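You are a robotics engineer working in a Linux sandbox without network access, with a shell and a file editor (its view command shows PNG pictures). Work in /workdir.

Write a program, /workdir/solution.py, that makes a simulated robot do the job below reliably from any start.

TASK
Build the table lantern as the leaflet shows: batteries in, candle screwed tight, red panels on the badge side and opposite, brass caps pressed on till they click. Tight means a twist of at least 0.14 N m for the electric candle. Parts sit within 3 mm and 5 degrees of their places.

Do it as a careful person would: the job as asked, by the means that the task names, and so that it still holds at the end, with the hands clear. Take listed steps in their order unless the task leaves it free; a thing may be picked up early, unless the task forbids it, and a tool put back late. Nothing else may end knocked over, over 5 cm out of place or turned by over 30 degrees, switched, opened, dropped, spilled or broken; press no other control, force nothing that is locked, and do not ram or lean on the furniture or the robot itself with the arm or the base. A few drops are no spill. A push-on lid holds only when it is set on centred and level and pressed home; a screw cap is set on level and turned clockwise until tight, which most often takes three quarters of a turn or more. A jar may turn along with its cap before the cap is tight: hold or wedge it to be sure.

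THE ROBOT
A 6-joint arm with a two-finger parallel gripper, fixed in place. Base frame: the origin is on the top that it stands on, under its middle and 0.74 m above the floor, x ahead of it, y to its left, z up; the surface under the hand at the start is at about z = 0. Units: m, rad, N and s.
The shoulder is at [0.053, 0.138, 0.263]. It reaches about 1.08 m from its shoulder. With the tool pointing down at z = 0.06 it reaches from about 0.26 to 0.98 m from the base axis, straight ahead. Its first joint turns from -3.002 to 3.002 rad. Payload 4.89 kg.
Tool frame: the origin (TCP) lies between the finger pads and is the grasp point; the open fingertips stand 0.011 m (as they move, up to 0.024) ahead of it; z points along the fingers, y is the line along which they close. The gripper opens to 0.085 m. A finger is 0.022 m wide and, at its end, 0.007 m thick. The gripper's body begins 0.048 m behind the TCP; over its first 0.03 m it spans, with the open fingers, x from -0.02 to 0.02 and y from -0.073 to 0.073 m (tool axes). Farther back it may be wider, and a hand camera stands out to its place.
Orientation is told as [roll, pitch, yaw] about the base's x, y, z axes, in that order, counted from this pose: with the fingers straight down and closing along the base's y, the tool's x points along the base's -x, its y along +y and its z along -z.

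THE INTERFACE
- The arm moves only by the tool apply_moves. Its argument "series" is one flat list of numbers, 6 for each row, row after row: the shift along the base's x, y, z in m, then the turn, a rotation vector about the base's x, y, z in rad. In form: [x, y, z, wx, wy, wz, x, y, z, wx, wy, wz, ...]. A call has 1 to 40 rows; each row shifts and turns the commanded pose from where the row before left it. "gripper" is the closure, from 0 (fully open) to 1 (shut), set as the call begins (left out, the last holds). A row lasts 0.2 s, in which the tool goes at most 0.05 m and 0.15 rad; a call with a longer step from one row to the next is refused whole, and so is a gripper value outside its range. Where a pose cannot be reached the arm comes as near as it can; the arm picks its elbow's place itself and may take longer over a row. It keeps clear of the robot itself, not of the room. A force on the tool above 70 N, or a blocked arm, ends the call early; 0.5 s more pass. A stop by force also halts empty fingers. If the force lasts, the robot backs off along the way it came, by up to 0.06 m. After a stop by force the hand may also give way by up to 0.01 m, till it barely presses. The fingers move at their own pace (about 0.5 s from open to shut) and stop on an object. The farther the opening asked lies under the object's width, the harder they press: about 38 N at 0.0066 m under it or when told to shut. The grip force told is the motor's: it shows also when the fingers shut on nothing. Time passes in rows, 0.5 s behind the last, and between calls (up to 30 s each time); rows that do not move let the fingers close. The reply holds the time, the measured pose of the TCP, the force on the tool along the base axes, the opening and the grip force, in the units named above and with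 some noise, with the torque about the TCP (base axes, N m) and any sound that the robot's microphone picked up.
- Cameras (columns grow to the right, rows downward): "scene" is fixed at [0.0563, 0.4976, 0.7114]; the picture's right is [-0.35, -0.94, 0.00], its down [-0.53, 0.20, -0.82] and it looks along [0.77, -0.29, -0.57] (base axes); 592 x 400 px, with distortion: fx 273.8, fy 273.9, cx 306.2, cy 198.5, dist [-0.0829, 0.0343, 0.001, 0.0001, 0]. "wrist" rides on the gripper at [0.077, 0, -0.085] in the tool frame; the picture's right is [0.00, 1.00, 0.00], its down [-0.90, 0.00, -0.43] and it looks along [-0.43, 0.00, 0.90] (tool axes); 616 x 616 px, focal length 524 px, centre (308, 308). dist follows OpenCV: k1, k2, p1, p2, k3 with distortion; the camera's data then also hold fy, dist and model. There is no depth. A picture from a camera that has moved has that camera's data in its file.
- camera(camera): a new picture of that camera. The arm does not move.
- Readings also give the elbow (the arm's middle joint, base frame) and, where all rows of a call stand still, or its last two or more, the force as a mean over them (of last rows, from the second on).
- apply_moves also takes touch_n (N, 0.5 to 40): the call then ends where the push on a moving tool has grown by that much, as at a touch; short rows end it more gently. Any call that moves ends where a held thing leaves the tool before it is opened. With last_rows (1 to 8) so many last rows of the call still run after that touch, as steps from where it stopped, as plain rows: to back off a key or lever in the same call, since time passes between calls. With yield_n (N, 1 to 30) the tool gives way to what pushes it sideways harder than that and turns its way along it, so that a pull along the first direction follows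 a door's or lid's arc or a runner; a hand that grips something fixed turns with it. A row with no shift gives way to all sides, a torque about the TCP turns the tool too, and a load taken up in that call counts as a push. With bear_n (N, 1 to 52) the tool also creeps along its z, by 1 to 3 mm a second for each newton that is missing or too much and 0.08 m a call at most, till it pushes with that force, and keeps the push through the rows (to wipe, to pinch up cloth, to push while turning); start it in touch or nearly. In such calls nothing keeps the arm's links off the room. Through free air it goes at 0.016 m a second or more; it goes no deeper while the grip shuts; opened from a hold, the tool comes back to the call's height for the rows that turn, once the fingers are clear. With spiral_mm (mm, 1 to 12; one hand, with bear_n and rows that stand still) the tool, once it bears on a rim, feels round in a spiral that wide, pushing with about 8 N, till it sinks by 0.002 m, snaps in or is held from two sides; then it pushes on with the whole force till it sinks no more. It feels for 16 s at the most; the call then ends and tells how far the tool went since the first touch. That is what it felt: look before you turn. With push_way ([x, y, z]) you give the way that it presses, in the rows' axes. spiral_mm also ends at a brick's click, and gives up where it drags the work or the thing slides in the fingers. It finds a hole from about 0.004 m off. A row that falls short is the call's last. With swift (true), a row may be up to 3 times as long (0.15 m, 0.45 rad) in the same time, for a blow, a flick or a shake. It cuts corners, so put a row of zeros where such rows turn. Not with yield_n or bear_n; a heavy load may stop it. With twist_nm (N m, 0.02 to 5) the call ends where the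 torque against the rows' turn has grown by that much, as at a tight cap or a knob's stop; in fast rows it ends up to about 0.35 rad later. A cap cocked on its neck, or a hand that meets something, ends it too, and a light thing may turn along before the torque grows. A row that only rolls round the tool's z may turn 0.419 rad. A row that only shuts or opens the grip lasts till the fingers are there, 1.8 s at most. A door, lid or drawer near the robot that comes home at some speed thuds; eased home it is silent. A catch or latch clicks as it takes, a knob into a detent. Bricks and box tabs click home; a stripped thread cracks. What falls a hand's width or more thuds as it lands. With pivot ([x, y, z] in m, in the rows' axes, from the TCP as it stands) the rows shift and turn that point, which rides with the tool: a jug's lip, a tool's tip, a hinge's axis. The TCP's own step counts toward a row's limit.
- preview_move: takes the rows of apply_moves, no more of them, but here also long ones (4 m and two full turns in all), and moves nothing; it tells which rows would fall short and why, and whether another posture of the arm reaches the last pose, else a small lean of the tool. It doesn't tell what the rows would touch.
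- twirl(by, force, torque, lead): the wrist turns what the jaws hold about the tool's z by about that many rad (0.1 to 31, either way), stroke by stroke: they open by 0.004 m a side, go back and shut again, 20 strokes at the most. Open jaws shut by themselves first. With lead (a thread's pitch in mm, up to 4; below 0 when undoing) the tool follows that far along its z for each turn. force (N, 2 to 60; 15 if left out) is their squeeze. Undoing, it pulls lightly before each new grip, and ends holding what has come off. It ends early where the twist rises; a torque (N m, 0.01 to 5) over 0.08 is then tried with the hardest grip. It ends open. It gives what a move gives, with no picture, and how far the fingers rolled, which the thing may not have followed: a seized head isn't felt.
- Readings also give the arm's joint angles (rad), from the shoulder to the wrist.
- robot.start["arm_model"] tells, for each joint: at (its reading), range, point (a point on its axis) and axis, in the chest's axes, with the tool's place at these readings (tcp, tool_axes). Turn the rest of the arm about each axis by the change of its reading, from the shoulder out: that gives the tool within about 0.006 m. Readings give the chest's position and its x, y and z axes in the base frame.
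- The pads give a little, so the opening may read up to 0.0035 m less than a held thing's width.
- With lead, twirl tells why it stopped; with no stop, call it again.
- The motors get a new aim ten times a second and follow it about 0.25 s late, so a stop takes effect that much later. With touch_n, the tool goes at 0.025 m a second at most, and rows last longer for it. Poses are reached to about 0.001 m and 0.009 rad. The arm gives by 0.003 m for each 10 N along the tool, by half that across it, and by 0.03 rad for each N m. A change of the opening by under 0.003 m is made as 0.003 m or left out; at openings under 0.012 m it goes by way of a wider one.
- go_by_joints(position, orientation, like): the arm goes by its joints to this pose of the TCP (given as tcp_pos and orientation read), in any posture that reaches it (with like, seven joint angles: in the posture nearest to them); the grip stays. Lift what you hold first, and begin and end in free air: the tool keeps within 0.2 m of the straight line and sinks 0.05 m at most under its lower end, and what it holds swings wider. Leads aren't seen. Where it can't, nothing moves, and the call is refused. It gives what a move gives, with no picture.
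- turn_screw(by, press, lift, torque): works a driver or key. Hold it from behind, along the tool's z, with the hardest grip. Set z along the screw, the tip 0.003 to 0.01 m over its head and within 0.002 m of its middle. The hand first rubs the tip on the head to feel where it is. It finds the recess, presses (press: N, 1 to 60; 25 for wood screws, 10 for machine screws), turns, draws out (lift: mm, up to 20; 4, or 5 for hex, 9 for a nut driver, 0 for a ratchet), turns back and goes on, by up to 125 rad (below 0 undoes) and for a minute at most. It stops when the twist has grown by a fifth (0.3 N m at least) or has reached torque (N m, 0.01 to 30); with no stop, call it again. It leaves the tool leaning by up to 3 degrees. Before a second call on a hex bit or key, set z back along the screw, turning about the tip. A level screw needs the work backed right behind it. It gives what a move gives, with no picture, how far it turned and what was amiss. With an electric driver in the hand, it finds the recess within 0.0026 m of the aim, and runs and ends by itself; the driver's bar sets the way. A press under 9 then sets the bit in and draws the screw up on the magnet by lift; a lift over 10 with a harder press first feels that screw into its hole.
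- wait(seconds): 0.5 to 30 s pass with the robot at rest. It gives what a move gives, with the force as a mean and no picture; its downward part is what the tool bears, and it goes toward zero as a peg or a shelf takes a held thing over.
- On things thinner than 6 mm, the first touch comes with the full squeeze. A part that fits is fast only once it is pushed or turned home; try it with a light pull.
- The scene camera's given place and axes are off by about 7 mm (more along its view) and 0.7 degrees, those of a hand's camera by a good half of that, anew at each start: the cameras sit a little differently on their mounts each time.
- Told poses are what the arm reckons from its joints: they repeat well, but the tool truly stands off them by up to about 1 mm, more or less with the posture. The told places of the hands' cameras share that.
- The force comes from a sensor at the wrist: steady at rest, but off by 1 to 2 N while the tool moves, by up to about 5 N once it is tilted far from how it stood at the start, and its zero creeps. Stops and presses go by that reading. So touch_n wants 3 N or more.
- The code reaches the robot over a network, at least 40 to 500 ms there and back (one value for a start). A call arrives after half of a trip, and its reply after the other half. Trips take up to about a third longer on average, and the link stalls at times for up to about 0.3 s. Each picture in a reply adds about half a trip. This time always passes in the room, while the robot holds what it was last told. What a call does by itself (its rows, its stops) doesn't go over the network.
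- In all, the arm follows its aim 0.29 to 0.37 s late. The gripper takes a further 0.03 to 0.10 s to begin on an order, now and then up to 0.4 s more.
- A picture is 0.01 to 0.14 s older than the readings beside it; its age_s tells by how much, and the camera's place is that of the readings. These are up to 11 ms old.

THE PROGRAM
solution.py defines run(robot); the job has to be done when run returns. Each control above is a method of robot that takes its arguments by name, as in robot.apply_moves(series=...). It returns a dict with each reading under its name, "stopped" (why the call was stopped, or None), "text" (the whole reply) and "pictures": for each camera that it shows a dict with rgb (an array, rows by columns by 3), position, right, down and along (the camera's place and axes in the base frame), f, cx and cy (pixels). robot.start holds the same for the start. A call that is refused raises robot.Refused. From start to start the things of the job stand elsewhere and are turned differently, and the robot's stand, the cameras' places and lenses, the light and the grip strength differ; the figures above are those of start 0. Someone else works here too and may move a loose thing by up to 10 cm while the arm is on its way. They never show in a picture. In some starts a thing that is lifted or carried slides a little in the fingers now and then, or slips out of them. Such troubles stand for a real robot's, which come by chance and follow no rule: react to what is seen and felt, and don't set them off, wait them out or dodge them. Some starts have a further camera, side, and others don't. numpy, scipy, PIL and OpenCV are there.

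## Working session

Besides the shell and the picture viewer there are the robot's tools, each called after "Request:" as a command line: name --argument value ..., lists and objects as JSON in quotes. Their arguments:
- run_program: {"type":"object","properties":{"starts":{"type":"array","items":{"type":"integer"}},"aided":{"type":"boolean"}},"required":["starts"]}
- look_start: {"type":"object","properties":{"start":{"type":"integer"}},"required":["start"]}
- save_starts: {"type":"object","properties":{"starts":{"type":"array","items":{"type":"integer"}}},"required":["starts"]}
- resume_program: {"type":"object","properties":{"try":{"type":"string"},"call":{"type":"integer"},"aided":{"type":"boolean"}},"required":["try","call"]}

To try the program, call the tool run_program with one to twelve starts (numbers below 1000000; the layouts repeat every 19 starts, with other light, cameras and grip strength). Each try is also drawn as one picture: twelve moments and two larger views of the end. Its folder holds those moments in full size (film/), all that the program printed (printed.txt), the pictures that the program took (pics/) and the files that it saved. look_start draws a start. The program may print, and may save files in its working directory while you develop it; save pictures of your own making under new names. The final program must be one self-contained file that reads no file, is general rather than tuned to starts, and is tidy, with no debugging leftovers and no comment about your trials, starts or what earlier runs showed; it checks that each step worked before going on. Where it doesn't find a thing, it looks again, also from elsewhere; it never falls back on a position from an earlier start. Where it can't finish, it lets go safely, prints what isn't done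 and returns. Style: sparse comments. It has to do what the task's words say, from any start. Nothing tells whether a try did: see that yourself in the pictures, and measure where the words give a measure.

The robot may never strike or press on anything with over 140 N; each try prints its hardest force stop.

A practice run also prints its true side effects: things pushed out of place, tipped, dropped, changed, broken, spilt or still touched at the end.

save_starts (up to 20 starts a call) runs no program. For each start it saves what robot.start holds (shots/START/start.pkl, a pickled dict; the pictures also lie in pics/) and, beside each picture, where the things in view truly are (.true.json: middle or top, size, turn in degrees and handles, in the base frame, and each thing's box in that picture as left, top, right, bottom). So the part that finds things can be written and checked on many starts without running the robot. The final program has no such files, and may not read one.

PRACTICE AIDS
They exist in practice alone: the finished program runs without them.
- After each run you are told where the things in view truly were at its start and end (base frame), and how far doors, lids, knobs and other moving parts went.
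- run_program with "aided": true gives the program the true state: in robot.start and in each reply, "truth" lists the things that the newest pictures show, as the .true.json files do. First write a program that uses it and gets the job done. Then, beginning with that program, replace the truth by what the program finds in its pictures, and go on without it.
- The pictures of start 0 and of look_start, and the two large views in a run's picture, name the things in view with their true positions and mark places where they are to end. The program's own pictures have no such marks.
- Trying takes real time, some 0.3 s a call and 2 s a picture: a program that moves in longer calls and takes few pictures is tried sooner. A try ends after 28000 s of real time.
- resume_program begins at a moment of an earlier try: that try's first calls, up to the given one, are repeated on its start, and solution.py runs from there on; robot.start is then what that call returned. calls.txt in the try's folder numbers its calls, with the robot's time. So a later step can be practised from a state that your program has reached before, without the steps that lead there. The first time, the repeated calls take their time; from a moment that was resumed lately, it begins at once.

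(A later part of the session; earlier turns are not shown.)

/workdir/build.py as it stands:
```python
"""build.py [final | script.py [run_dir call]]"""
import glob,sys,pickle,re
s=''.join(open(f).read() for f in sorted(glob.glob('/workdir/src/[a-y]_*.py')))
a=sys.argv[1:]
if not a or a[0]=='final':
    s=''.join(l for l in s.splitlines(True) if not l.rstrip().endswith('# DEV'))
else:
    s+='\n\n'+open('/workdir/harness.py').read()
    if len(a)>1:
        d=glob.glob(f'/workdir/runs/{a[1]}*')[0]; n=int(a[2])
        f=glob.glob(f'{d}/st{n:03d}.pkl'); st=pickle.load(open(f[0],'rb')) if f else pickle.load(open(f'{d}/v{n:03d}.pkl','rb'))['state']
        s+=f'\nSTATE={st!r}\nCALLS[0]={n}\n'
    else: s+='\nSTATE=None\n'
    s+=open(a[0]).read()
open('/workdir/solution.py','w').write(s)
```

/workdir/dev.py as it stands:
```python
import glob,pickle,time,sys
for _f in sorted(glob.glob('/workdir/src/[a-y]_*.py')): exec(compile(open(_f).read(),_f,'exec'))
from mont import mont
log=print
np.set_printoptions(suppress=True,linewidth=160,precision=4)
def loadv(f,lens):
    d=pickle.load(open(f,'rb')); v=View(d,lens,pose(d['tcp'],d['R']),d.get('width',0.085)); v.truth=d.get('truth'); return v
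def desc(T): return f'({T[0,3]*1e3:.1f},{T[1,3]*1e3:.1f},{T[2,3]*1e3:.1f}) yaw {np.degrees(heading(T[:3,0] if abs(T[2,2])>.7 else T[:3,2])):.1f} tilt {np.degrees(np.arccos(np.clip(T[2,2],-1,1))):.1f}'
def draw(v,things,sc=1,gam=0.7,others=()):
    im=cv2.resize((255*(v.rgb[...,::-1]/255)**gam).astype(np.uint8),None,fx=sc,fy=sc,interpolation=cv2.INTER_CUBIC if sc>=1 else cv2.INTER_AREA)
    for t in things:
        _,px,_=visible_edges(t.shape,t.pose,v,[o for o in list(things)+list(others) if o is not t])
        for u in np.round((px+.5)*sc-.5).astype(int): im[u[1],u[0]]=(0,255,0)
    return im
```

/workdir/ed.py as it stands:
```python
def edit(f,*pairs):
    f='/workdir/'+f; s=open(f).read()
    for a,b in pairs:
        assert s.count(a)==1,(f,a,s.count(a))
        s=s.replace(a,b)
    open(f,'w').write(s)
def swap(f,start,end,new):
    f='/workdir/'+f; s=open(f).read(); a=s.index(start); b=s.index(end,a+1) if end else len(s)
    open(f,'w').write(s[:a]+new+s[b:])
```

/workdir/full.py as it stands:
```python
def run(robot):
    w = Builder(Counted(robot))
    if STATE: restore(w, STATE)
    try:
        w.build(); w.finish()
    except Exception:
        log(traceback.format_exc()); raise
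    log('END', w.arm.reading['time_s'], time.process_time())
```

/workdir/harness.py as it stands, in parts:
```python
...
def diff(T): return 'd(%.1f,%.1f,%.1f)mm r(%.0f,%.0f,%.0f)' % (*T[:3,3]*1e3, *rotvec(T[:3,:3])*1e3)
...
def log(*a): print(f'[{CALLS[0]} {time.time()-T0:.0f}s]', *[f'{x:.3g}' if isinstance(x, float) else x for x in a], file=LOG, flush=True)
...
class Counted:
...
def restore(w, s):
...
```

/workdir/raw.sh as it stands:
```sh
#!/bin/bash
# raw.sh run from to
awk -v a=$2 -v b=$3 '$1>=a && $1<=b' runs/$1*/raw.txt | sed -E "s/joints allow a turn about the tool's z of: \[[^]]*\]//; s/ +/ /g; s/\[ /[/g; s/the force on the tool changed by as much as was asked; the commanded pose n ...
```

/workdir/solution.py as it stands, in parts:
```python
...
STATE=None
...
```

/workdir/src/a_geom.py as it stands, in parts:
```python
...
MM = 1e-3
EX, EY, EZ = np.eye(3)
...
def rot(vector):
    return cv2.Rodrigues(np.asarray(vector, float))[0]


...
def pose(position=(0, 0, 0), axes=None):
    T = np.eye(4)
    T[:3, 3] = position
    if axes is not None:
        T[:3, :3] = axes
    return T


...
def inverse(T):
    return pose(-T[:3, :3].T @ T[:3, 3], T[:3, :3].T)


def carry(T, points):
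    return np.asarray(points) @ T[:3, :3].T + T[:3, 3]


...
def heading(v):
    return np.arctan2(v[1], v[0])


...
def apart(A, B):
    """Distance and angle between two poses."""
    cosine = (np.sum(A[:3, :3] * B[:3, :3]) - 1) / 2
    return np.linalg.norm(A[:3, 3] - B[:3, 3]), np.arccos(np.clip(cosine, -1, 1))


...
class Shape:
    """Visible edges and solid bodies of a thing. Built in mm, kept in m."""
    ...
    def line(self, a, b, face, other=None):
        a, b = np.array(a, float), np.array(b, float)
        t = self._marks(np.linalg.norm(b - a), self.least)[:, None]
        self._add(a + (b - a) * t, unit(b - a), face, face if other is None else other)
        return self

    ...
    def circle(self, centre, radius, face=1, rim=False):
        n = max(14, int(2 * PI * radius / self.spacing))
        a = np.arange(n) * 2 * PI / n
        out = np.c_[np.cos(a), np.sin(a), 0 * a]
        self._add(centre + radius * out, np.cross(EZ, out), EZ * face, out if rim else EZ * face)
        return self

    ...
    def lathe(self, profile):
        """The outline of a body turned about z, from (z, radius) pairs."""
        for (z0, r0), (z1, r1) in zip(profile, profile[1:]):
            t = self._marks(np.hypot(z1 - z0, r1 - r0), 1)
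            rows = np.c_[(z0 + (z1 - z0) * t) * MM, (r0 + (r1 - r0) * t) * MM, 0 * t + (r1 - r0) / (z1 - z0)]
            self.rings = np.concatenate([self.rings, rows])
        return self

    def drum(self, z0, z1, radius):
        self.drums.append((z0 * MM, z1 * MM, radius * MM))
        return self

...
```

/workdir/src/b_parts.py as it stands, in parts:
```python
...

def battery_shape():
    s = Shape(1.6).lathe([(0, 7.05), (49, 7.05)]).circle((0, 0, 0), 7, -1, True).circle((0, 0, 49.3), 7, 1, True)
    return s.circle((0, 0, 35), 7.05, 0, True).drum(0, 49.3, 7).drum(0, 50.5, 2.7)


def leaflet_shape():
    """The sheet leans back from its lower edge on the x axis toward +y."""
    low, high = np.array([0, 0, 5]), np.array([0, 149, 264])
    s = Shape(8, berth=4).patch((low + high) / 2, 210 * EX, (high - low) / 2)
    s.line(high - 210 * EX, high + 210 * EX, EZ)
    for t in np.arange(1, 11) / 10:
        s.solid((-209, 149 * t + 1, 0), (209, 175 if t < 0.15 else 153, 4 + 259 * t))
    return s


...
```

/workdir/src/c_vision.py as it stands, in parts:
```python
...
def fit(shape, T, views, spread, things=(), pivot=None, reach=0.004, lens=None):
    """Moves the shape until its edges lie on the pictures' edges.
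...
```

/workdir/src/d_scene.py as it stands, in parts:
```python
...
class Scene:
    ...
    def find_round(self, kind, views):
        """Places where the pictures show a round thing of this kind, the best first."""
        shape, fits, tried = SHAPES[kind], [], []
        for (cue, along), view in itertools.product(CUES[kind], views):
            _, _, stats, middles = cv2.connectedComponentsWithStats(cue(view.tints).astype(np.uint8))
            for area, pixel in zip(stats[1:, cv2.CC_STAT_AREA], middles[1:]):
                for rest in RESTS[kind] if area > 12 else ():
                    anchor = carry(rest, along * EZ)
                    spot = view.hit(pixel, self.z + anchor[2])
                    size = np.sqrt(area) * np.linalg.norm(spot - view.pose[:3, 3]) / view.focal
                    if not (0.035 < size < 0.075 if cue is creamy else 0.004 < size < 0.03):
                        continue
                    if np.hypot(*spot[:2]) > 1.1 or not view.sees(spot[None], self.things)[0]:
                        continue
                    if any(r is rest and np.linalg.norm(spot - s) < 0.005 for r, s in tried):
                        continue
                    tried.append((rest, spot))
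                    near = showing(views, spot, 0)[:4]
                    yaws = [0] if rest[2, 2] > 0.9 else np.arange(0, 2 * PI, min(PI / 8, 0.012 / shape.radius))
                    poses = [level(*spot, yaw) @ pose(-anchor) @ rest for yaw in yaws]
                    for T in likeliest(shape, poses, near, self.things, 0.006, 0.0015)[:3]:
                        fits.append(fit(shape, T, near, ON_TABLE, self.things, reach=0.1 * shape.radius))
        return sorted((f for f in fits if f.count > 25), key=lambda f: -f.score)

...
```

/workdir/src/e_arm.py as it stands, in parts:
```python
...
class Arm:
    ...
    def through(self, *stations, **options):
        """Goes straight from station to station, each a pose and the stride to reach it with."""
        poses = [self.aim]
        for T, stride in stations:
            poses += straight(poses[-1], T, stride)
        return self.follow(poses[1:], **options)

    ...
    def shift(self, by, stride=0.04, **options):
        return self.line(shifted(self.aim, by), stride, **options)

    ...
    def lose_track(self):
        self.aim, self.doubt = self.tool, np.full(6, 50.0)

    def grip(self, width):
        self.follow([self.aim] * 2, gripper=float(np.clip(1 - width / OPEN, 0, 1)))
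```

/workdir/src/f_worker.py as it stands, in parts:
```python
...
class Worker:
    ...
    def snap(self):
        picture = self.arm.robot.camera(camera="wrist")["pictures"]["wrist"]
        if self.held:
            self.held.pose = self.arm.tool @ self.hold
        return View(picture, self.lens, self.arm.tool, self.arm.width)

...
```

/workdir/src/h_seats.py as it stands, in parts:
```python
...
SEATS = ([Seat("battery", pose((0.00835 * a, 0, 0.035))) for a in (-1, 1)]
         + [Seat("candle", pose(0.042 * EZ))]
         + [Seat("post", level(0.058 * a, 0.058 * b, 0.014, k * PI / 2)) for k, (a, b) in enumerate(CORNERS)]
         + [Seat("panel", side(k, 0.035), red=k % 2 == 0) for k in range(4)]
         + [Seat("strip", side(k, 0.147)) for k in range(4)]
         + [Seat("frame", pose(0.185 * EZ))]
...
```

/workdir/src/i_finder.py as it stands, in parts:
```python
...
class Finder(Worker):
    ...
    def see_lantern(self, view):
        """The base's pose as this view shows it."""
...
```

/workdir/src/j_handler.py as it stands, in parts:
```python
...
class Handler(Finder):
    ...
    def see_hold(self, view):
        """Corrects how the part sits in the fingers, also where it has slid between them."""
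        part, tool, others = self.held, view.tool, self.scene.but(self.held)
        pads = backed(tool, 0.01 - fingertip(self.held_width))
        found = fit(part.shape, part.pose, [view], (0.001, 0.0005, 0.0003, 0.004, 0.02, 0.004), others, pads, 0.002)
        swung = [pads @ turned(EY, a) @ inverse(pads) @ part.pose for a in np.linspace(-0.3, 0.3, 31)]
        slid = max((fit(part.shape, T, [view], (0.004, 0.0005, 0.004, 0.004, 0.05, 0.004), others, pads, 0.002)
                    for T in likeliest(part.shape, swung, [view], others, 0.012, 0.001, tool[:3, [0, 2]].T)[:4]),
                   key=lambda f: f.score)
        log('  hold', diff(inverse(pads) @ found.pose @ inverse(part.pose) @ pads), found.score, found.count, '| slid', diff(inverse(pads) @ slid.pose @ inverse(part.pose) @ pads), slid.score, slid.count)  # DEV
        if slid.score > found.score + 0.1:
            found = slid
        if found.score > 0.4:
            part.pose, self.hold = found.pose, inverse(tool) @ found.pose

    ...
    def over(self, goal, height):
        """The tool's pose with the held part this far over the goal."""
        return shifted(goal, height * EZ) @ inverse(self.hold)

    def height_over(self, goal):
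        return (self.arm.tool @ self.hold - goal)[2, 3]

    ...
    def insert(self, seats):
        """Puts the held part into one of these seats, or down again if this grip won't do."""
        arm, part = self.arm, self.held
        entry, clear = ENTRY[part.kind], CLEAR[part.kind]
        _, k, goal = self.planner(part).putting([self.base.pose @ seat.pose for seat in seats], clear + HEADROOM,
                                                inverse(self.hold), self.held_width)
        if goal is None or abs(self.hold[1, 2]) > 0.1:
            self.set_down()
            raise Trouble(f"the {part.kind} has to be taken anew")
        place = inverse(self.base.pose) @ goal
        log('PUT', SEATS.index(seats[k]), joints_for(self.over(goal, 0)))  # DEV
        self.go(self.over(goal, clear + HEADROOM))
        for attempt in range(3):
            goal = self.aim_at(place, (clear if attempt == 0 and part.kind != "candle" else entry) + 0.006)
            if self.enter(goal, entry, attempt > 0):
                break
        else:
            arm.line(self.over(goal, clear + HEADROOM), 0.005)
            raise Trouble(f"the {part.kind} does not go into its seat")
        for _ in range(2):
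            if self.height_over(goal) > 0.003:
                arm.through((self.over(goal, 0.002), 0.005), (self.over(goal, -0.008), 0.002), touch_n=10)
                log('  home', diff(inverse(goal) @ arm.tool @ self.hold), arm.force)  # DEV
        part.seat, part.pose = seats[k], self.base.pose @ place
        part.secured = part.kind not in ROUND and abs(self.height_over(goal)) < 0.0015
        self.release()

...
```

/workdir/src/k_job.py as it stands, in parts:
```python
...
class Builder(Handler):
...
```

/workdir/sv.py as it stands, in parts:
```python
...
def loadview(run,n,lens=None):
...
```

```bash
cd /workdir; cat > lg.sh <<'E'
#!/bin/bash
# lg.sh run [grep]
cat runs/$1*/log.txt | grep -vE "^  [a-z]" | sed -E 's/^\[([0-9]+) [0-9]+s\] */\1 /; s/ +/ /g; s/\[ /[/g; s/ \]/]/g; s/mm r/r/g; s/-0([,)])/0\1/g; s/np.float64//g' | grep -E "${2:-.}"
E
chmod +x lg.sh; ./lg.sh 017 | cut -c1-170 | head -150
```

```text
29 lantern d(0.0,0.1,-0.1)r(0,0,0) 0.864 287
29 lantern d(0.0,-0.1,0.1)r(0,0,0) 0.909 287
29 lantern d(-0.2,-0.1,-0.1)r(0,0,0) 0.864 287
29 lantern d(0.0,0.1,-0.0)r(0,0,0) 0.943 287
32 lantern d(-0.1,-0.1,-0.2)r(0,0,0) 0.856 154
34 felt base (659.9,-329.2,20.0) yaw 171.1 tilt 0.0 [0.81 2.12 -0.65] [-1.77 2.52 -0.47]
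34 
34 badge [1.19 0.13 -0.26 0.01]
34 TAKE cap (819.1,-350.9,29.0) yaw 152.8 tilt 90.0 0.05 [-0.61 0.95 1.4 2.71 1.52 -0.13]
37 confirm d(0.0,0.3,-0.1)r(4,0,0) 0.765 62
39 gripped 0.0178 d(-0.7,-0.4,-0.3)r(1,0,-5) [-0.3 0.1 -0.2] 31.1
40 DOWN (721.0,84.8,29.0) yaw 30.0 tilt 90.0
44 TAKE battery (846.9,-224.0,20.0) yaw -0.0 tilt 0.0 0 [-0.44 1. 1.04 2.04 1.57 -0.44]
47 confirm d(0.0,0.1,0.0)r(0,0,0) 0.677 111
49 gripped 0.0136 d(-0.3,-1.0,-0.5)r(-3,0,0) [-0.5 0.2 0.9] 30.9
50 PUT 0 [-0.69 0.69 1.55 2.23 1.57 2.6]
53 hold d(-0.3,0.8,0.1)r(2,5,0) 0.621 79 | slid d(-3.8,0.5,5.8)r(-2,58,0) 0.723 75
53 lantern d(-0.2,0.2,-0.1)r(0,0,0) 0.882 166
55 hold d(0.3,-0.4,0.0)r(0,-23,0) 0.737 83 | slid d(0.4,-0.4,-0.1)r(0,-25,0) 0.756 83
55 lantern d(0.2,-0.1,-0.1)r(0,0,0) 0.885 168
56 enter d(-0.0,1.0,14.7)r(2,1,1) [-0.5 0. 0.6]
57 home d(-0.2,1.1,14.7)r(2,1,1) [0. -0.5 0.1]
58 home d(-0.3,1.1,14.7)r(2,1,1) [-0.1 -0.9 0.]
63 lantern d(-0.4,-0.0,-0.2)r(0,0,1) 0.734 260
64 PRESS battery 0 -17.5 [-2. 3.3 24.] False
65 SETBACK the battery is not in its seat
69 search battery []
71 search battery []
73 search battery []
94 search battery [('(-43.1,-276.7,27.1) yaw -158.3 tilt 90.0', 0.46), ('(-45.6,-279.5,20.0) yaw -0.0 tilt 0.0', 0.33), ('(-29.4,-288.7,27.1) yaw 105.2 tilt 90.0', 0.32),
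94 SETBACK a battery is not to be found
115 search battery [('(-111.8,-244.2,27.1) yaw -95.3 tilt 90.0', 0.49), ('(-116.0,-254.8,20.0) yaw -0.0 tilt 0.0', 0.47), ('(-27.8,-267.7,20.0) yaw 0.0 tilt 0.0', 0.38), 
115 SETBACK a battery is not to be found
136 search battery [('(-73.0,-272.1,27.1) yaw 23.2 tilt 90.0', 0.37), ('(-21.7,-251.1,20.0) yaw 0.0 tilt 0.0', 0.36), ('(-56.4,-291.4,27.1) yaw 90.9 tilt 90.0', 0.36), ('
136 SETBACK a battery is not to be found
157 search battery [('(-50.1,-287.7,27.1) yaw 143.3 tilt 90.0', 0.4), ('(-40.2,-282.2,20.0) yaw 0.0 tilt 0.0', 0.36), ('(-39.0,-280.1,27.1) yaw 163.8 tilt 90.0', 0.34), (
157 SETBACK a battery is not to be found
178 search battery [('(-118.9,-250.1,20.0) yaw -0.0 tilt 0.0', 0.65), ('(-114.7,-249.4,27.1) yaw -141.4 tilt 90.0', 0.46), ('(-112.8,-243.9,27.1) yaw -93.8 tilt 90.0', 0.
178 TAKE battery (544.4,-209.3,20.0) yaw -0.0 tilt 0.0 0 [-0.66 0.47 2.08 2.55 1.57 -0.66]
181 confirm d(0.4,-0.3,0.0)r(0,0,0) 0.692 110
183 gripped 0.014 d(-0.5,0.6,-0.4)r(2,2,-2) [-0.1 -0.3 -0.1] 30.6
184 PUT 0 [-0.69 0.69 1.55 2.24 1.57 2.6]
187 hold d(-0.7,0.4,0.1)r(2,0,0) 0.508 86 | slid d(-5.0,0.1,6.7)r(-2,38,0) 0.654 83
187 lantern d(0.3,-0.0,-0.1)r(0,0,0) 0.869 171
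188 enter d(-1.2,-0.0,25.3)r(4,8,5) [0.1 0.3 1.1]
190 hold d(0.1,-0.2,-0.0)r(-1,-3,0) 0.665 85 | slid d(-0.2,-0.2,-0.5)r(-1,75,0) 0.597 85
190 lantern d(-0.1,-0.1,-0.1)r(0,0,0) 0.874 170
191 enter d(-1.8,0.2,24.0)r(3,1,5) [1.1 -0.1 0.5]
192 spiral d(-5.9,-0.6,13.6)r(-2,23,7) [0.2 0.1 0.4]
193 home d(-5.5,-0.5,13.5)r(-6,15,7) [0.9 -0.2 0.6]
194 home d(-4.5,-0.4,13.6)r(-2,3,-2) [0.3 -1. 0.4]
199 lantern d(-0.0,0.3,-0.2)r(0,0,0) 0.73 259
200 PRESS battery 0 -17.4 [-5.3 4.1 22.8] False
201 SETBACK the battery is not in its seat
205 search battery []
207 search battery []
209 search battery []
230 search battery [('(-54.4,-291.8,27.1) yaw 94.7 tilt 90.0', 0.34), ('(-24.8,-265.6,20.0) yaw -0.0 tilt 0.0', 0.32), ('(-10.0,-258.9,20.0) yaw -0.0 tilt 0.0', 0.31), ('
230 SETBACK a battery is not to be found
251 search battery [('(-56.8,-256.6,27.1) yaw -93.1 tilt 90.0', 0.44), ('(-34.3,-286.5,27.1) yaw 143.2 tilt 90.0', 0.4), ('(-46.8,-279.8,20.0) yaw 0.0 tilt 0.0', 0.34), (
251 SETBACK a battery is not to be found
272 search battery [('(-8.2,-245.1,27.1) yaw -158.5 tilt 90.0', 0.35), ('(-24.5,-253.1,20.0) yaw 0.0 tilt 0.0', 0.34), ('(-12.8,-260.6,20.0) yaw -0.0 tilt 0.0', 0.32), ('
272 SETBACK a battery is not to be found
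293 search battery [('(-21.8,-251.1,20.0) yaw 0.0 tilt 0.0', 0.35), ('(-9.6,-244.2,27.1) yaw -156.0 tilt 90.0', 0.35), ('(-54.5,-291.9,27.1) yaw 95.0 tilt 90.0', 0.34), (
293 SETBACK a battery is not to be found
314 search battery [('(-43.6,-276.4,27.1) yaw -158.0 tilt 90.0', 0.44), ('(-46.2,-279.2,20.0) yaw 0.0 tilt 0.0', 0.37), ('(-8.7,-256.1,20.0) yaw -0.0 tilt 0.0', 0.34), ('
314 SETBACK a battery is not to be found
335 search battery [('(-71.7,-271.3,27.1) yaw 23.3 tilt 90.0', 0.39), ('(-28.0,-267.6,20.0) yaw 0.0 tilt 0.0', 0.37), ('(-25.0,-253.3,20.0) yaw 0.0 tilt 0.0', 0.34), ('(-
335 SETBACK a battery is not to be found
336 END 592 58.2
```

```bash
cd /workdir && ./raw.sh 017 52 65 | cut -c1-250; python3 sv.py 017 53:180,330,260 55:180,330,260 63:130,260,350 69:200,200,220 187:180,330,260 190:180,330,260 -o
```

```text
52 4 [-0. 0.03 -19.13 -0.16 0.02 -0.1 ] {'touch_n': 6} t 156.9 [668.2 -331.2 134.9] [-0.004,0.0,2.988] F [0.8,-0.4,0.4] M [0.06,0.13,0.01] w 0.0136 30.9| 
54 2 [5.23 -0.51 5.59 10.65 57.18 -0.13] {'touch_n': 6} t 158.9 [673.5 -332. 141.2] [-0.004,-0.059,2.988] F [-0.7,0.8,-0.7] M [-0.13,-0.09,-0.01] w 0.0136 31.1| 
56 11 [-0.82 -0.2 -18.08 -3.26 -22.39 -0.26] {'touch_n': 10} t 162.6 [672.1 -332.1 129. ] [0.0,-0.035,2.986] F [-0.5,0.0,0.6] M [-0.04,-0.08,0.01] w 0.0136 30.6 stopped in row 11: TOUCH 
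57 9 [0. 0. -22.61 ] {'touch_n': 10} t 164.1 [672.2 -332.2 129. ] [0.0,-0.035,2.986] F [0.0,-0.5,0.1] M [0.01,-0.02,0.01] w 0.0136 31.1 stopped in row 3: TOUCH 
58 9 [0. 0. -22.61 ] {'touch_n': 10} t 165.4 [672.3 -332.2 129. ] [0.0,-0.035,2.986] F [-0.1,-0.9,0.0] M [0.09,-0.03,0.01] w 0.0136 30.9 stopped in row 3: TOUCH 
59 2 [0. 0. 0. ] {'gripper': 0.7458823529411764} t 167.0 [672.3 -332.3 129. ] [0.0,-0.035,2.988] F [0.0,-0.6,-0.7] M [0.07,0.0,0.01] w 0.0213 0.0| mean force: [-0.27,-0.84,-0.44] 
60 4 [1.79 -1.38 50.05 -1.95 -0.23 2.91] {} t 168.7 [674.7 -333.3 178.8] [0.0,-0.035,2.988] F [-0.2,0.2,-0.8] M [-0.03,-0.04,-0.02] w 0.0217 0.1| 
61 2 [0. 0. 0. ] {'gripper': 1.0} t 170.2 [674.7 -333.3 178.7] [0.0,-0.035,2.988] F [-0.2,0.1,-0.8] M [-0.02,-0.04,-0.01] w 0.0 21.5| mean force: [-0.26,0.18,-0.81] 
62 3 [-5.9 2.02 -24.3 -2.25 -35.05 179.26] {} t 171.8 [668.4 -331.5 154.8] [0.0,0.0,-3.114] F [0.6,-0.3,0.8] M [0.04,0.09,0.02] w 0.0 21.8| 
64 34 [0.36 0. -52.37 0. 0. 0.66] {'touch_n': 40} t 180.0 [669.5 -331.5 112. ] [0.0,-0.004,-3.114] F [-2.0,3.3,24.0] M [0.16,0.37,-0.02] w 0.0 21.9| 
65 7 [0. 0. 52.22 ] {} t 182.3 [669. -331.8 153.4] [0.0,-0.002,-3.114] F [-0.5,0.1,-0.3] M [-0.03,-0.07,-0.01] w 0.0 22.6| 
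```

View /workdir/v/a.png

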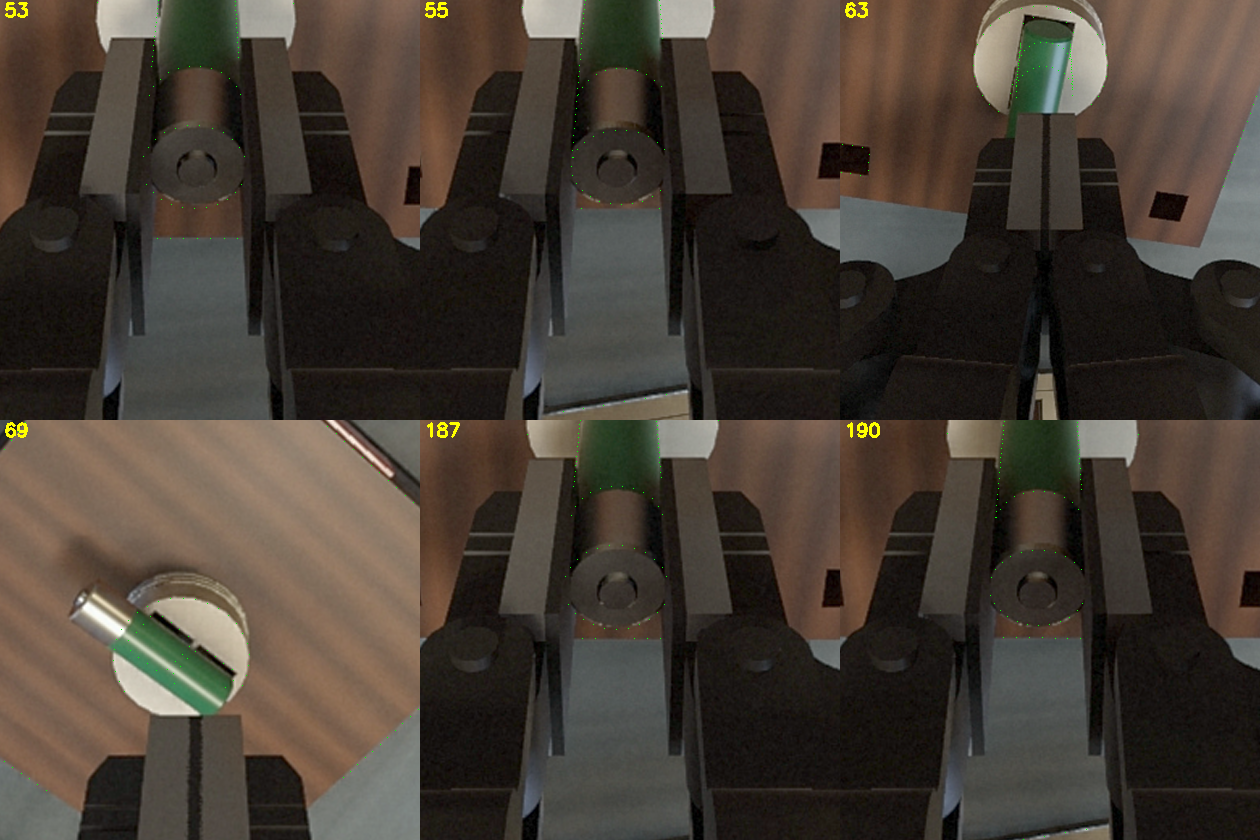

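```bash
cd /workdir && cat > t9.py <<'E'
from sv import *
V=[loadview('017',n) for n in (53,187,47,181)]+[loadview('010',n) for n in (45,60)]
def mk(rt,zt,rb,zb,r,rn,zn):
    s = Shape(1.6).lathe([(0, r), (zb, r)]).lathe([(zb, rb), (zt, rb)]).circle((0, 0, 0), r, -1, True).circle((0, 0, zt), rt, 1, True).circle((0,0,zn),rn,1,True)
    return s.circle((0, 0, zb), rb, 0, True).drum(0, zt, min(r,rt,rb)).drum(0, zn, rn)
def sc(p,show=False):
    s=mk(*p); o=[]
    for v in V:
        if hasattr(v,'held'): t=v.held; f=fit(s,t.pose,[v],(.0007,.0005,.0002,.004,.01,.004),[],v.tool,.002)
        else:
            t=min([t for t in v.things if t.kind=='battery'],key=lambda t:apart(t.pose,v.tool)[0]); f=fit(s,t.pose,[v],(.002,.002,0,0,0,0),[],reach=.002)
        o.append(f.score)
    if show: print(np.round(p,2),np.round(o,2))
    return np.mean(o)
p=np.array([7,49.3,7.05,35,7.05,2.7,50.5]); b=sc(p,1)
for st in (.6,.3,.15,.15):
    for k in range(7):
        for d in (-st,st):
            while True:
                q=p.copy(); q[k]+=d; c=sc(q)
                if c>b: p,b=q,c
                else: break
sc(p,1)
E
python3 t9.py
```

```text
[ 7.   49.3   7.05 35.    7.05  2.7  50.5 ] [0.57 0.46 0.64 0.66 0.52 0.48]
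[ 6.55 48.7   6.75 34.7   6.9   2.4  49.9 ] [0.71 0.64 0.7  0.78 0.7  0.61]
```

```bash
cd /workdir && python3 - <<'E'
from ed import *
swap('src/b_parts.py','def battery_shape','def leaflet_shape','''def battery_shape():
    s = Shape(1.6).lathe([(0, 6.95), (48.6, 6.85)]).circle((0, 0, 0), 6.9, -1, True).circle((0, 0, 34.8), 6.85, 0, True)
    s.circle((0, 0, 48.9), 6.55, 1, True).circle((0, 0, 50.1), 2.4, 1, True)
    return s.drum(0, 48.9, 6.85).drum(0, 50.3, 2.5)


''')
edit('src/j_handler.py',('(0.004, 0.0005, 0.004, 0.004, 0.05, 0.004)','(0.001, 0.0005, 0.001, 0.004, 0.02, 0.004)'),('tool[:3, [0, 2]].T)','[EZ])'),
('''        for _ in range(2):
            if self.height_over(goal) > 0.003:
                arm.through((self.over(goal, 0.002), 0.005), (self.over(goal, -0.008), 0.002), touch_n=10)
''','''        for force in (18,) if part.kind == "battery" else (10, 16):
            if self.height_over(goal) > 0.003:
                arm.through((self.over(goal, 0.002), 0.005), (self.over(goal, -0.008), 0.002), touch_n=force)
'''))
edit('src/d_scene.py',('if np.hypot(*spot[:2]) > 1.1 or not','if spot[0] < 0.1 or np.hypot(*spot[:2]) > 1.1 or not'))
edit('full.py',('    try:\n','''    att = w.attempt; n = [0]
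    def attempt(a):
        r = att(a); n[0] += w.unsettled and a == w.step
        if n[0] > 4: raise SystemError('dev stop')
        return r
    w.attempt = attempt
    try:
'''),('    except Exception:','    except SystemError: pass\n    except Exception:'))
E
python3 build.py full.py 017 44
```

```text
(no output)
```

Request:
resume_program --try "017_start22" --call 44

```text
start 22: the program ran to its end; ended at 218 s after 38 calls; force stops 0; side effects: none; picture: runs/018_start22/film.png
truly, at the start (base frame, m): lantern base middle [0.66, -0.329, 0.048], turned 171.0 degrees; lantern battery middle [0.545, -0.209, 0.045], turned 152.0 degrees; lantern battery middle [0.847, -0.224, 0.045], turned -47.0 degrees; grooved post middle [0.59, -0.148, 0.122], turned 90.0 degrees; grooved post middle [0.59, -0.092, 0.122], turned 180.0 degrees; grooved post middle [0.59, -0.038, 0.122], turned 90.0 degrees; grooved post middle [0.59, 0.017, 0.122], turned 0.0 degrees; red paper panel middle [0.63, -0.665, 0.08], turned -180.0 degrees; lattice strip middle [0.795, -0.663, 0.043], turned -180.0 degrees; blue paper panel middle [0.63, -0.61, 0.08], turned -180.0 degrees; lattice strip middle [0.795, -0.608, 0.043], turned -180.0 degrees; red paper panel middle [0.63, -0.555, 0.08], turned -180.0 degrees; lattice strip middle [0.795, -0.553, 0.043], turned -180.0 degrees; blue paper panel middle [0.63, -0.495, 0.08], turned -180.0 degrees; lattice strip middle [0.795, -0.498, 0.043], turned -180.0 degrees; lantern top frame middle [0.764, -0.026, 0.045], turned 97.0 degrees
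truly, at the end (base frame, m): lantern base middle [0.66, -0.329, 0.048], turned 171.0 degrees; lantern battery middle [0.545, -0.209, 0.045], turned 152.0 degrees; lantern battery middle [0.67, -0.333, 0.088], turned 126.0 degrees; grooved post middle [0.59, -0.148, 0.122], turned 90.0 degrees; red paper panel middle [0.63, -0.665, 0.08], turned -180.0 degrees; lattice strip middle [0.795, -0.663, 0.043], turned -180.0 degrees; blue paper panel middle [0.63, -0.61, 0.08], turned -180.0 degrees; lattice strip middle [0.795, -0.608, 0.043], turned -180.0 degrees; red paper panel middle [0.63, -0.555, 0.08], turned -180.0 degrees; lattice strip middle [0.795, -0.553, 0.043], turned -180.0 degrees; blue paper panel middle [0.63, -0.495, 0.08], turned -180.0 degrees; lattice strip middle [0.795, -0.498, 0.043], turned -180.0 degrees; lantern top frame middle [0.764, -0.026, 0.045], turned 97.0 degrees; electric candle middle [0.636, 0.145, 0.044], turned 4.0 degrees; lantern leaflet middle [0.375, -0.409, 0.153], turned 96.0 degrees
setback: the battery is not home
setback: the battery is not home
setback: the battery is not home
setback: the battery is not home
setback: the battery is not home
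```

```bash
cd /workdir; ./lg.sh 018 | cut -c1-130 | head -190
```

```text
44 TAKE battery (846.9,-224.0,20.0) yaw -0.0 tilt 0.0 0 [-0.44 1. 1.04 2.04 1.57 -0.44]
47 confirm d(-0.1,0.3,0.0)r(0,0,0) 0.733 122
49 gripped 0.0136 d(-0.2,-0.0,-0.9)r(2,-2,-2) [-0.2 -0.2 0.8] 30.6
50 PUT 0 [-0.69 0.69 1.54 2.23 1.57 2.61]
53 hold d(-0.1,0.3,0.1)r(2,5,0) 0.678 104 | slid d(-1.0,0.3,1.6)r(1,16,0) 0.7 105
53 lantern d(-0.2,-0.0,-0.0)r(0,0,0) 0.878 165
54 enter d(-0.4,1.0,15.7)r(3,-5,-2) [0.1 0.4 0.5]
55 home d(-1.5,0.8,12.5)r(3,-2,-1) [1.1 0.1 0.2]
60 lantern d(0.1,0.2,-0.2)r(0,0,0) 0.7 265
61 PRESS battery 0 7.82 [-2.4 0.6 4.5] False
62 SETBACK the battery is not home
65 lantern d(-0.2,-0.1,-0.1)r(0,0,0) 0.666 270
66 PRESS battery 0 7.18 [-2.3 -1.5 4.7] False
67 SETBACK the battery is not home
70 lantern d(0.1,0.0,-0.1)r(0,0,0) 0.644 265
71 PRESS battery 0 7.3 [-1.5 0.6 3.3] False
72 SETBACK the battery is not home
75 lantern d(0.1,0.1,-0.1)r(0,0,0) 0.65 267
76 PRESS battery 0 6.9 [-1.6 0.2 3.3] False
77 SETBACK the battery is not home
80 lantern d(0.0,-0.2,-0.2)r(0,0,0) 0.636 269
81 PRESS battery 0 7 [-1.5 0.7 3.7] False
82 SETBACK the battery is not home
82 END 217 1.31
```

```bash
cd /workdir && ./raw.sh 018 54 67 | cut -c1-330; python3 sv.py 018 53 60 80  -o
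```

```text
54 10 [0.38 0.34 -17.94 -1.23 5.5 0.23] {'touch_n': 10} t 160.6 [668.8 -331.1 125. ] [0.005,-0.012,2.984] F [0.1,0.4,0.5] M [-0.04,0.02,0.02] w 0.0136 30.7 stopped in row 9: TOUCH 
55 9 [0. 0. -23.72 ] {'touch_n': 18} t 162.2 [669.8 -331. 121.8] [0.005,-0.009,2.985] F [1.1,0.1,0.2] M [-0.1,-0.2,0.03] w 0.0136 30.7 stopped in row 4: TOUCH 
56 2 [0. 0. 0. ] {'gripper': 0.7458823529411764} t 163.7 [668.5 -330.6 121.9] [0.005,-0.009,2.985] F [-0.8,-0.2,0.2] M [0.02,-0.11,0.01] w 0.0213 0.1| mean force: [-0.27,-0.25,0.18] 
57 4 [0.67 -0.26 50.1 -2.63 2.19 -0.69] {} t 165.4 [669.3 -331. 171.9] [0.005,-0.009,2.985] F [-0.2,-0.4,-0.6] M [0.05,-0.03,-0.01] w 0.0217 0.1| 
58 2 [0. 0. 0. ] {'gripper': 1.0} t 167.0 [669.2 -331. 171.9] [0.005,-0.009,2.985] F [0.3,-0.2,-0.7] M [0.02,0.04,-0.01] w 0.0 22.0| mean force: [-0.03,-0.44,-0.45] 
59 3 [-0.72 -0.01 -17.6 4.42 -9.34 182.45] {} t 168.6 [668.9 -331.1 154.7] [-0.002,0.001,-3.114] F [-0.4,-0.4,-0.2] M [0.06,-0.05,0.0] w 0.0 22.3| 
61 34 [-0.21 -0.09 -52.42 -0.28 0.13 -0.33] {'touch_n': 40} t 174.9 [670.7 -334.3 137.2] [0.012,0.012,-3.112] F [-2.4,0.6,4.5] M [0.03,-0.14,0.02] w 0.0 20.5 stopped in row 25: TOUCH 
62 3 [0. 0. 17.17 ] {} t 176.4 [671. -334.4 153.3] [0.012,0.014,-3.112] F [-0.7,-0.4,-0.3] M [0.03,-0.08,-0.02] w 0.0 21.7| 
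63 2 [0. 0. 0. ] {'gripper': 1.0} t 177.7 [671. -334.4 153.2] [0.012,0.014,-3.112] F [-0.6,-0.5,-0.1] M [0.05,-0.07,-0.03] w 0.0 21.5| mean force: [-0.47,-0.47,-0.24] 
64 2 [-2.81 3.71 1. 11.61 14.33 -3.92] {} t 179.0 [668. -330.8 154.5] [-0.002,0.0,-3.112] F [-0.1,-0.4,-0.4] M [0.04,-0.01,0.0] w 0.0 21.7| 
66 34 [0.4 0.18 -52.42 -1.96 -0.05 -3.65] {'touch_n': 40} t 185.3 [668.6 -332. 136.5] [0.012,0.003,-3.121] F [-2.3,-1.5,4.7] M [0.02,-0.05,0.01] w 0.0 21.3 stopped in row 25: TOUCH 
67 3 [0. 0. 17.73 ] {} t 186.8 [667.8 -330.6 152.9] [0.002,0.0,-3.121] F [0.1,0.1,-0.4] M [-0.03,0.02,-0.02] w 0.0 22.1| 
```

View /workdir/v/a.png

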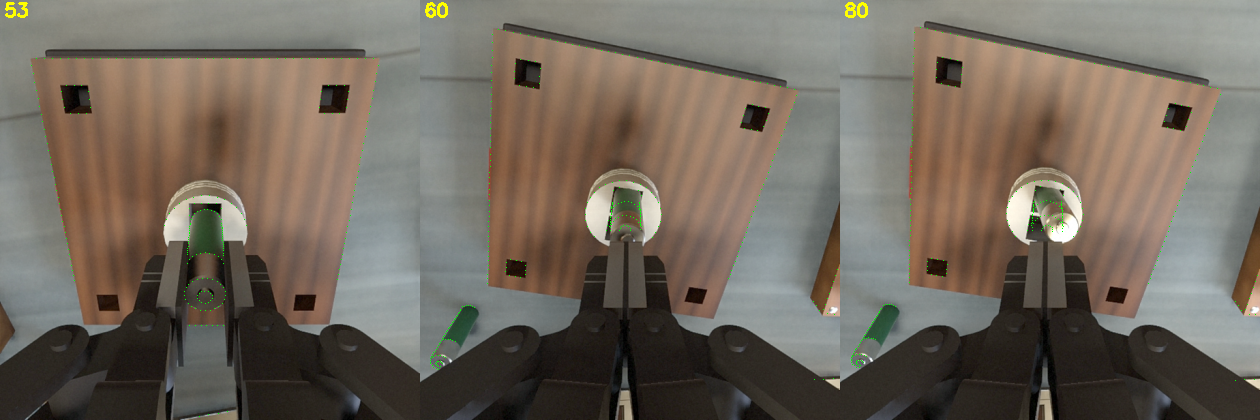

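```bash
cd /workdir && cat > x4.py <<'E'
def run(robot):
    r = Counted(robot); w = Builder(r); restore(w, STATE); arm = w.arm
    def tr():
        r.camera(camera='wrist')
        return [(t['centre'], t['tilt'], t['foot_top_z']) for t in r.truth if 'battery' in t['name'] and t['centre'][0] > .6]
    v = w.snap(); w.see_hold(v); seen = w.see_lantern(v)
    goal = pose(carry(seen, SEATS[0].pose[:3, 3]), rot(EZ * heading(w.held.pose[:3, 0])))
    arm.line(w.over(goal, 0.021), 0.002)
    for k in range(11):
        arm.shift(-0.003 * EZ, 0.0015)
        log(diff(inverse(goal) @ arm.tool @ w.hold), arm.force, arm.reading['torque'], tr())
E
python3 build.py x4.py 018 53
```

```text
(no output)
```

Request:
resume_program --try "018_start22" --call 53 --aided true

```text
start 22: the program ran to its end; ended at 182 s after 24 calls; force stops 0; side effects: an cell1 is still touched; picture: runs/019_start22/film.png
truly, at the start (base frame, m): lantern base middle [0.66, -0.329, 0.048], turned 171.0 degrees; lantern battery middle [0.545, -0.209, 0.045], turned 152.0 degrees; lantern battery middle [0.847, -0.224, 0.045], turned -47.0 degrees; grooved post middle [0.59, -0.148, 0.122], turned 90.0 degrees; grooved post middle [0.59, -0.092, 0.122], turned 180.0 degrees; grooved post middle [0.59, -0.038, 0.122], turned 90.0 degrees; grooved post middle [0.59, 0.017, 0.122], turned 0.0 degrees; red paper panel middle [0.63, -0.665, 0.08], turned -180.0 degrees; lattice strip middle [0.795, -0.663, 0.043], turned -180.0 degrees; blue paper panel middle [0.63, -0.61, 0.08], turned -180.0 degrees; lattice strip middle [0.795, -0.608, 0.043], turned -180.0 degrees; red paper panel middle [0.63, -0.555, 0.08], turned -180.0 degrees; lattice strip middle [0.795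, -0.553, 0.043], turned -180.0 degrees; blue paper panel middle [0.63, -0.495, 0.08], turned -180.0 degrees; lattice strip middle [0.795, -0.498, 0.043], turned -180.0 degrees; lantern top frame middle [0.764, -0.026, 0.045], turned 97.0 degrees
truly, at the end (base frame, m): lantern base middle [0.66, -0.329, 0.048], turned 171.0 degrees; lantern battery middle [0.67, -0.331, 0.086], turned 125.0 degrees; grooved post middle [0.59, -0.148, 0.122], turned 90.0 degrees; red paper panel middle [0.63, -0.665, 0.08], turned -180.0 degrees; lattice strip middle [0.795, -0.663, 0.043], turned -180.0 degrees; blue paper panel middle [0.63, -0.61, 0.08], turned -180.0 degrees; lattice strip middle [0.795, -0.608, 0.043], turned -180.0 degrees; red paper panel middle [0.63, -0.555, 0.08], turned -180.0 degrees; lattice strip middle [0.795, -0.553, 0.043], turned -180.0 degrees; blue paper panel middle [0.63, -0.495, 0.08], turned -180.0 degrees; lattice strip middle [0.795, -0.498, 0.043], turned -180.0 degrees; lantern top frame middle [0.764, -0.026, 0.045], turned 97.0 degrees; electric candle middle [0.636, 0.145, 0.044], turned 4.0 degrees; lantern leaflet middle [0.375, -0.409, 0.153], turned 96.0 degrees
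```

```bash
cd /workdir; ./lg.sh 019 | cut -c1-170
```

```text
54 hold d(0.1,0.2,0.1)r(3,3,0) 0.657 107 | slid d(-0.9,0.1,1.8)r(1,15,0) 0.691 108
54 lantern d(0.0,-0.1,-0.2)r(0,0,0) 0.878 165
57 d(-0.7,1.0,19.5)r(4,2,0) [-0.5 0.8 2.9] [-0.01, 0.0, 0.02] [([0.669, -0.331, 0.1], 0, [0.074, 0.125])]
59 d(-0.7,0.9,19.4)r(4,2,0) [-2.6 2.3 9.3] [-0.02, 0.02, 0.02] [([0.669, -0.331, 0.098], 0, [0.072, 0.123])]
61 d(-0.6,0.7,16.3)r(4,2,0) [-1.8 2. 9.1] [0.0, 0.1, 0.0] [([0.669, -0.331, 0.097], 0, [0.071, 0.122])]
63 d(-0.8,0.8,15.3)r(4,2,0) [-2.6 2.6 12.5] [0.04, 0.16, 0.02] [([0.669, -0.331, 0.095], 0, [0.07, 0.121])]
65 d(-1.1,0.8,14.2)r(4,2,0) [-3.4 3.4 16.9] [0.06, 0.2, -0.01] [([0.669, -0.331, 0.094], 1, [0.069, 0.12])]
67 d(-1.7,0.7,13.2)r(4,5,1) [-2.2 3.6 20.3] [0.03, 0.12, 0.0] [([0.67, -0.331, 0.094], 2, [0.068, 0.119])]
69 d(-2.7,0.7,10.5)r(4,7,1) [0.6 2.4 18.9] [0.02, -0.04, 0.03] [([0.67, -0.331, 0.092], 4, [0.066, 0.118])]
71 d(-3.2,0.7,9.4)r(4,5,1) [-0.2 3.2 22.8] [0.05, 0.08, 0.01] [([0.67, -0.331, 0.091], 5, [0.065, 0.117])]
73 d(-3.0,0.8,5.0)r(4,7,1) [1.6 1.1 21.1] [0.2, -0.02, 0.01] [([0.67, -0.331, 0.087], 6, [0.061, 0.113])]
75 d(-3.2,0.7,4.3)r(0,7,0) [-0.7 4.5 26.5] [0.25, 0.02, 0.02] [([0.67, -0.331, 0.087], 6, [0.06, 0.113])]
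77 d(-3.4,0.6,2.0)r(2,7,0) [-1.4 3.2 26.7] [0.14, 0.03, 0.01] [([0.67, -0.331, 0.086], 6, [0.06, 0.113])]
```

```bash
cd /workdir && cat > x4.py <<'E'
def run(robot):
    r = Counted(robot); w = Builder(r); restore(w, STATE); arm = w.arm
    v = w.snap(); w.see_hold(v); seen = w.see_lantern(v)
    goal = pose(carry(seen, SEATS[0].pose[:3, 3]), rot(EZ * heading(w.held.pose[:3, 0])))
    at = lambda: (inverse(goal) @ arm.tool @ w.hold)[:3, 3] * 1e3
    for y in (-1.2, -.6, 0, .6):
      for x in (-1.2, -.6, 0, .6, 1.2):
        g = goal @ pose((x*MM, y*MM, 0))
        arm.line(w.over(g, 0.024), 0.004); a = at(); f = arm.force
        s = arm.line(w.over(g, 0.010), 0.001, touch_n=4)
        log(x, y, a, at(), bool(s), arm.force, f[2])
    arm.line(w.over(g, 0.03), 0.004)
E
python3 build.py x4.py 018 53
```

```text
(no output)
```

Request:
resume_program --try "018_start22" --call 53

```text
start 22: the program ran to its end; ended at 236 s after 42 calls; force stops 0; side effects: an cell1 is still touched; picture: runs/020_start22/film.png
truly, at the start (base frame, m): lantern base middle [0.66, -0.329, 0.048], turned 171.0 degrees; lantern battery middle [0.545, -0.209, 0.045], turned 152.0 degrees; lantern battery middle [0.847, -0.224, 0.045], turned -47.0 degrees; grooved post middle [0.59, -0.148, 0.122], turned 90.0 degrees; grooved post middle [0.59, -0.092, 0.122], turned 180.0 degrees; grooved post middle [0.59, -0.038, 0.122], turned 90.0 degrees; grooved post middle [0.59, 0.017, 0.122], turned 0.0 degrees; red paper panel middle [0.63, -0.665, 0.08], turned -180.0 degrees; lattice strip middle [0.795, -0.663, 0.043], turned -180.0 degrees; blue paper panel middle [0.63, -0.61, 0.08], turned -180.0 degrees; lattice strip middle [0.795, -0.608,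 0.043], turned -180.0 degrees; red paper panel middle [0.63, -0.555, 0.08], turned -180.0 degrees; lattice strip middle [0.795, -0.553, 0.043], turned -180.0 degrees; blue paper panel middle [0.63, -0.495, 0.08], turned -180.0 degrees; lattice strip middle [0.795, -0.498, 0.043], turned -180.0 degrees; lantern top frame middle [0.764, -0.026, 0.045], turned 97.0 degrees
truly, at the end (base frame, m): lantern base middle [0.66, -0.329, 0.048], turned 171.0 degrees; lantern battery middle [0.545, -0.209, 0.045], turned 152.0 degrees; lantern battery middle [0.667, -0.332, 0.11], turned 124.0 degrees; red paper panel middle [0.63, -0.665, 0.08], turned -180.0 degrees; lattice strip middle [0.795, -0.663, 0.043], turned -180.0 degrees; blue paper panel middle [0.63, -0.61, 0.08], turned -180.0 degrees; lattice strip middle [0.795, -0.608, 0.043], turned -180.0 degrees; red paper panel middle [0.63, -0.555, 0.08], turned -180.0 degrees; lattice strip middle [0.795, -0.553, 0.043], turned -180.0 degrees; blue paper panel middle [0.63, -0.495, 0.08], turned -180.0 degrees; lattice strip middle [0.795, -0.498, 0.043], turned -180.0 degrees; lantern top frame middle [0.764, -0.026, 0.045], turned 97.0 degrees; electric candle middle [0.636, 0.145, 0.044], turned 4.0 degrees; lantern leaflet middle [0.375, -0.409, 0.153], turned 96.0 degrees
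```

```bash
cd /workdir; ./lg.sh 020 | cut -c1-170
```

```text
54 hold d(0.4,0.2,0.1)r(3,3,0) 0.652 107 | slid d(-0.5,0.1,1.6)r(1,12,0) 0.672 109
54 lantern d(-0.1,-0.1,-0.3)r(0,0,0) 0.877 167
56 -1.2 -1.2 [-2.23 -0.68 24.05] [-2.22 -0.77 20.15] True [0. 0.3 0.7] -0.4
58 -0.6 -1.2 [-1.16 -1.1 24.15] [-0.72 -0.64 19.45] True [0. -0.7 -0.1] -1.2
60 0 -1.2 [-1.04 -0.58 23.75] [-0.67 -0.33 18.15] True [0.3 -0.4 0.1] -0.4
62 0.6 -1.2 [0.19 -0.69 24.45] [0.18 -0.59 18.65] True [0.2 0.3 0.9] -0.7
64 1.2 -1.2 [-0.05 -0.42 24.25] [0.06 -0.5 18.95] True [0.6 -1.2 -0.3] -1.3
66 -1.2 -0.6 [-2.09 -0.34 24.55] [-2.04 -0.03 20.25] True [0.3 -0.4 0.] -0.4
68 -0.6 -0.6 [-0.9 0.46 24.15] [-0.63 0.69 18.85] True [-0.1 0.8 0.6] -0.7
70 0 -0.6 [-0.75 0.79 24.25] [-0.5 0.5 18.85] True [0.2 -0.3 0.7] -1.1
72 0.6 -0.6 [-0.59 0.41 24.65] [-0.47 0.32 18.65] True [0.4 -0.8 -0.5] -0.3
74 1.2 -0.6 [0.2 0.53 24.25] [0.23 0.33 18.05] True [0.1 0.2 -0.3] 0.1
76 -1.2 0 [-1.99 1.87 24.74] [-1.76 1.71 20.24] True [-0.7 -0.3 0.7] -0.5
78 -0.6 0 [-0.92 1.53 23.84] [-1.12 1.5 20.04] True [-0.3 0. 0.4] -0.6
80 0 0 [0.01 1.38 24.54] [-0.08 0.66 18.44] True [0.4 -0.4 -1.6] -0.7
82 0.6 0 [0.06 1.69 25.14] [0.09 1.49 20.14] True [-0.9 0.1 1.] -0.9
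84 1.2 0 [1.18 1.67 24.24] [0.68 0.98 19.64] True [0.9 -0.7 0.7] 0.2
86 -1.2 0.6 [-1.4 1.97 23.64] [-1.23 2.19 20.24] True [-1.1 -0.6 0.6] -0.2
88 -0.6 0.6 [-1.28 1.88 24.24] [-1.28 1.88 20.04] True [-1. -0.2 0.3] -0.7
90 0 0.6 [-0.15 1.76 24.14] [-0.12 1.56 20.14] True [0.5 -0.1 0.4] -0.3
92 0.6 0.6 [-0.12 1.56 24.04] [-0.13 1.66 19.94] True [-0.5 0.2 0.6] -0.3
94 1.2 0.6 [1.2 2.18 24.14] [1.25 2.49 20.04] True [0.5 -0.6 -0.4] -0.4
```

```bash
cd /workdir && cat > x4.py <<'E'
def run(robot):
    r = Counted(robot); w = Builder(r); restore(w, STATE); arm = w.arm
    def tr():
        w.snap()
        return [(t['centre'], t['tilt'], t['foot_top_z']) for t in r.truth if 'battery' in t['name'] and t['centre'][0] > .6]
    v = w.snap(); w.see_hold(v); seen = w.see_lantern(v)
    goal = pose(carry(seen, SEATS[0].pose[:3, 3]), rot(EZ * heading(w.held.pose[:3, 0])))
    at = lambda: (inverse(goal) @ arm.tool @ w.hold)[:3, 3] * 1e3
    g = goal @ pose((0.6*MM, -0.9*MM, 0))
    arm.line(w.over(g, 0.024), 0.004)
    s = arm.line(w.over(g, 0.010), 0.001, touch_n=7)
    log(at(), tr())
    arm.grip(0.02); log('open', at(), tr())
    for k in range(8):
        arm.line(w.over(g, w.height_over(g)), 0.002)
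        arm.grip(0); f = arm.force
        arm.shift(-0.006 * EZ, 0.0015); a = at(); f2 = arm.force
        arm.lose_track()
        arm.grip(0.02); log('step', f, a, f2, at(), tr())
        if tr()[0][2][0] < 0.0565: break
E
python3 build.py x4.py 018 53
```

```text
(no output)
```

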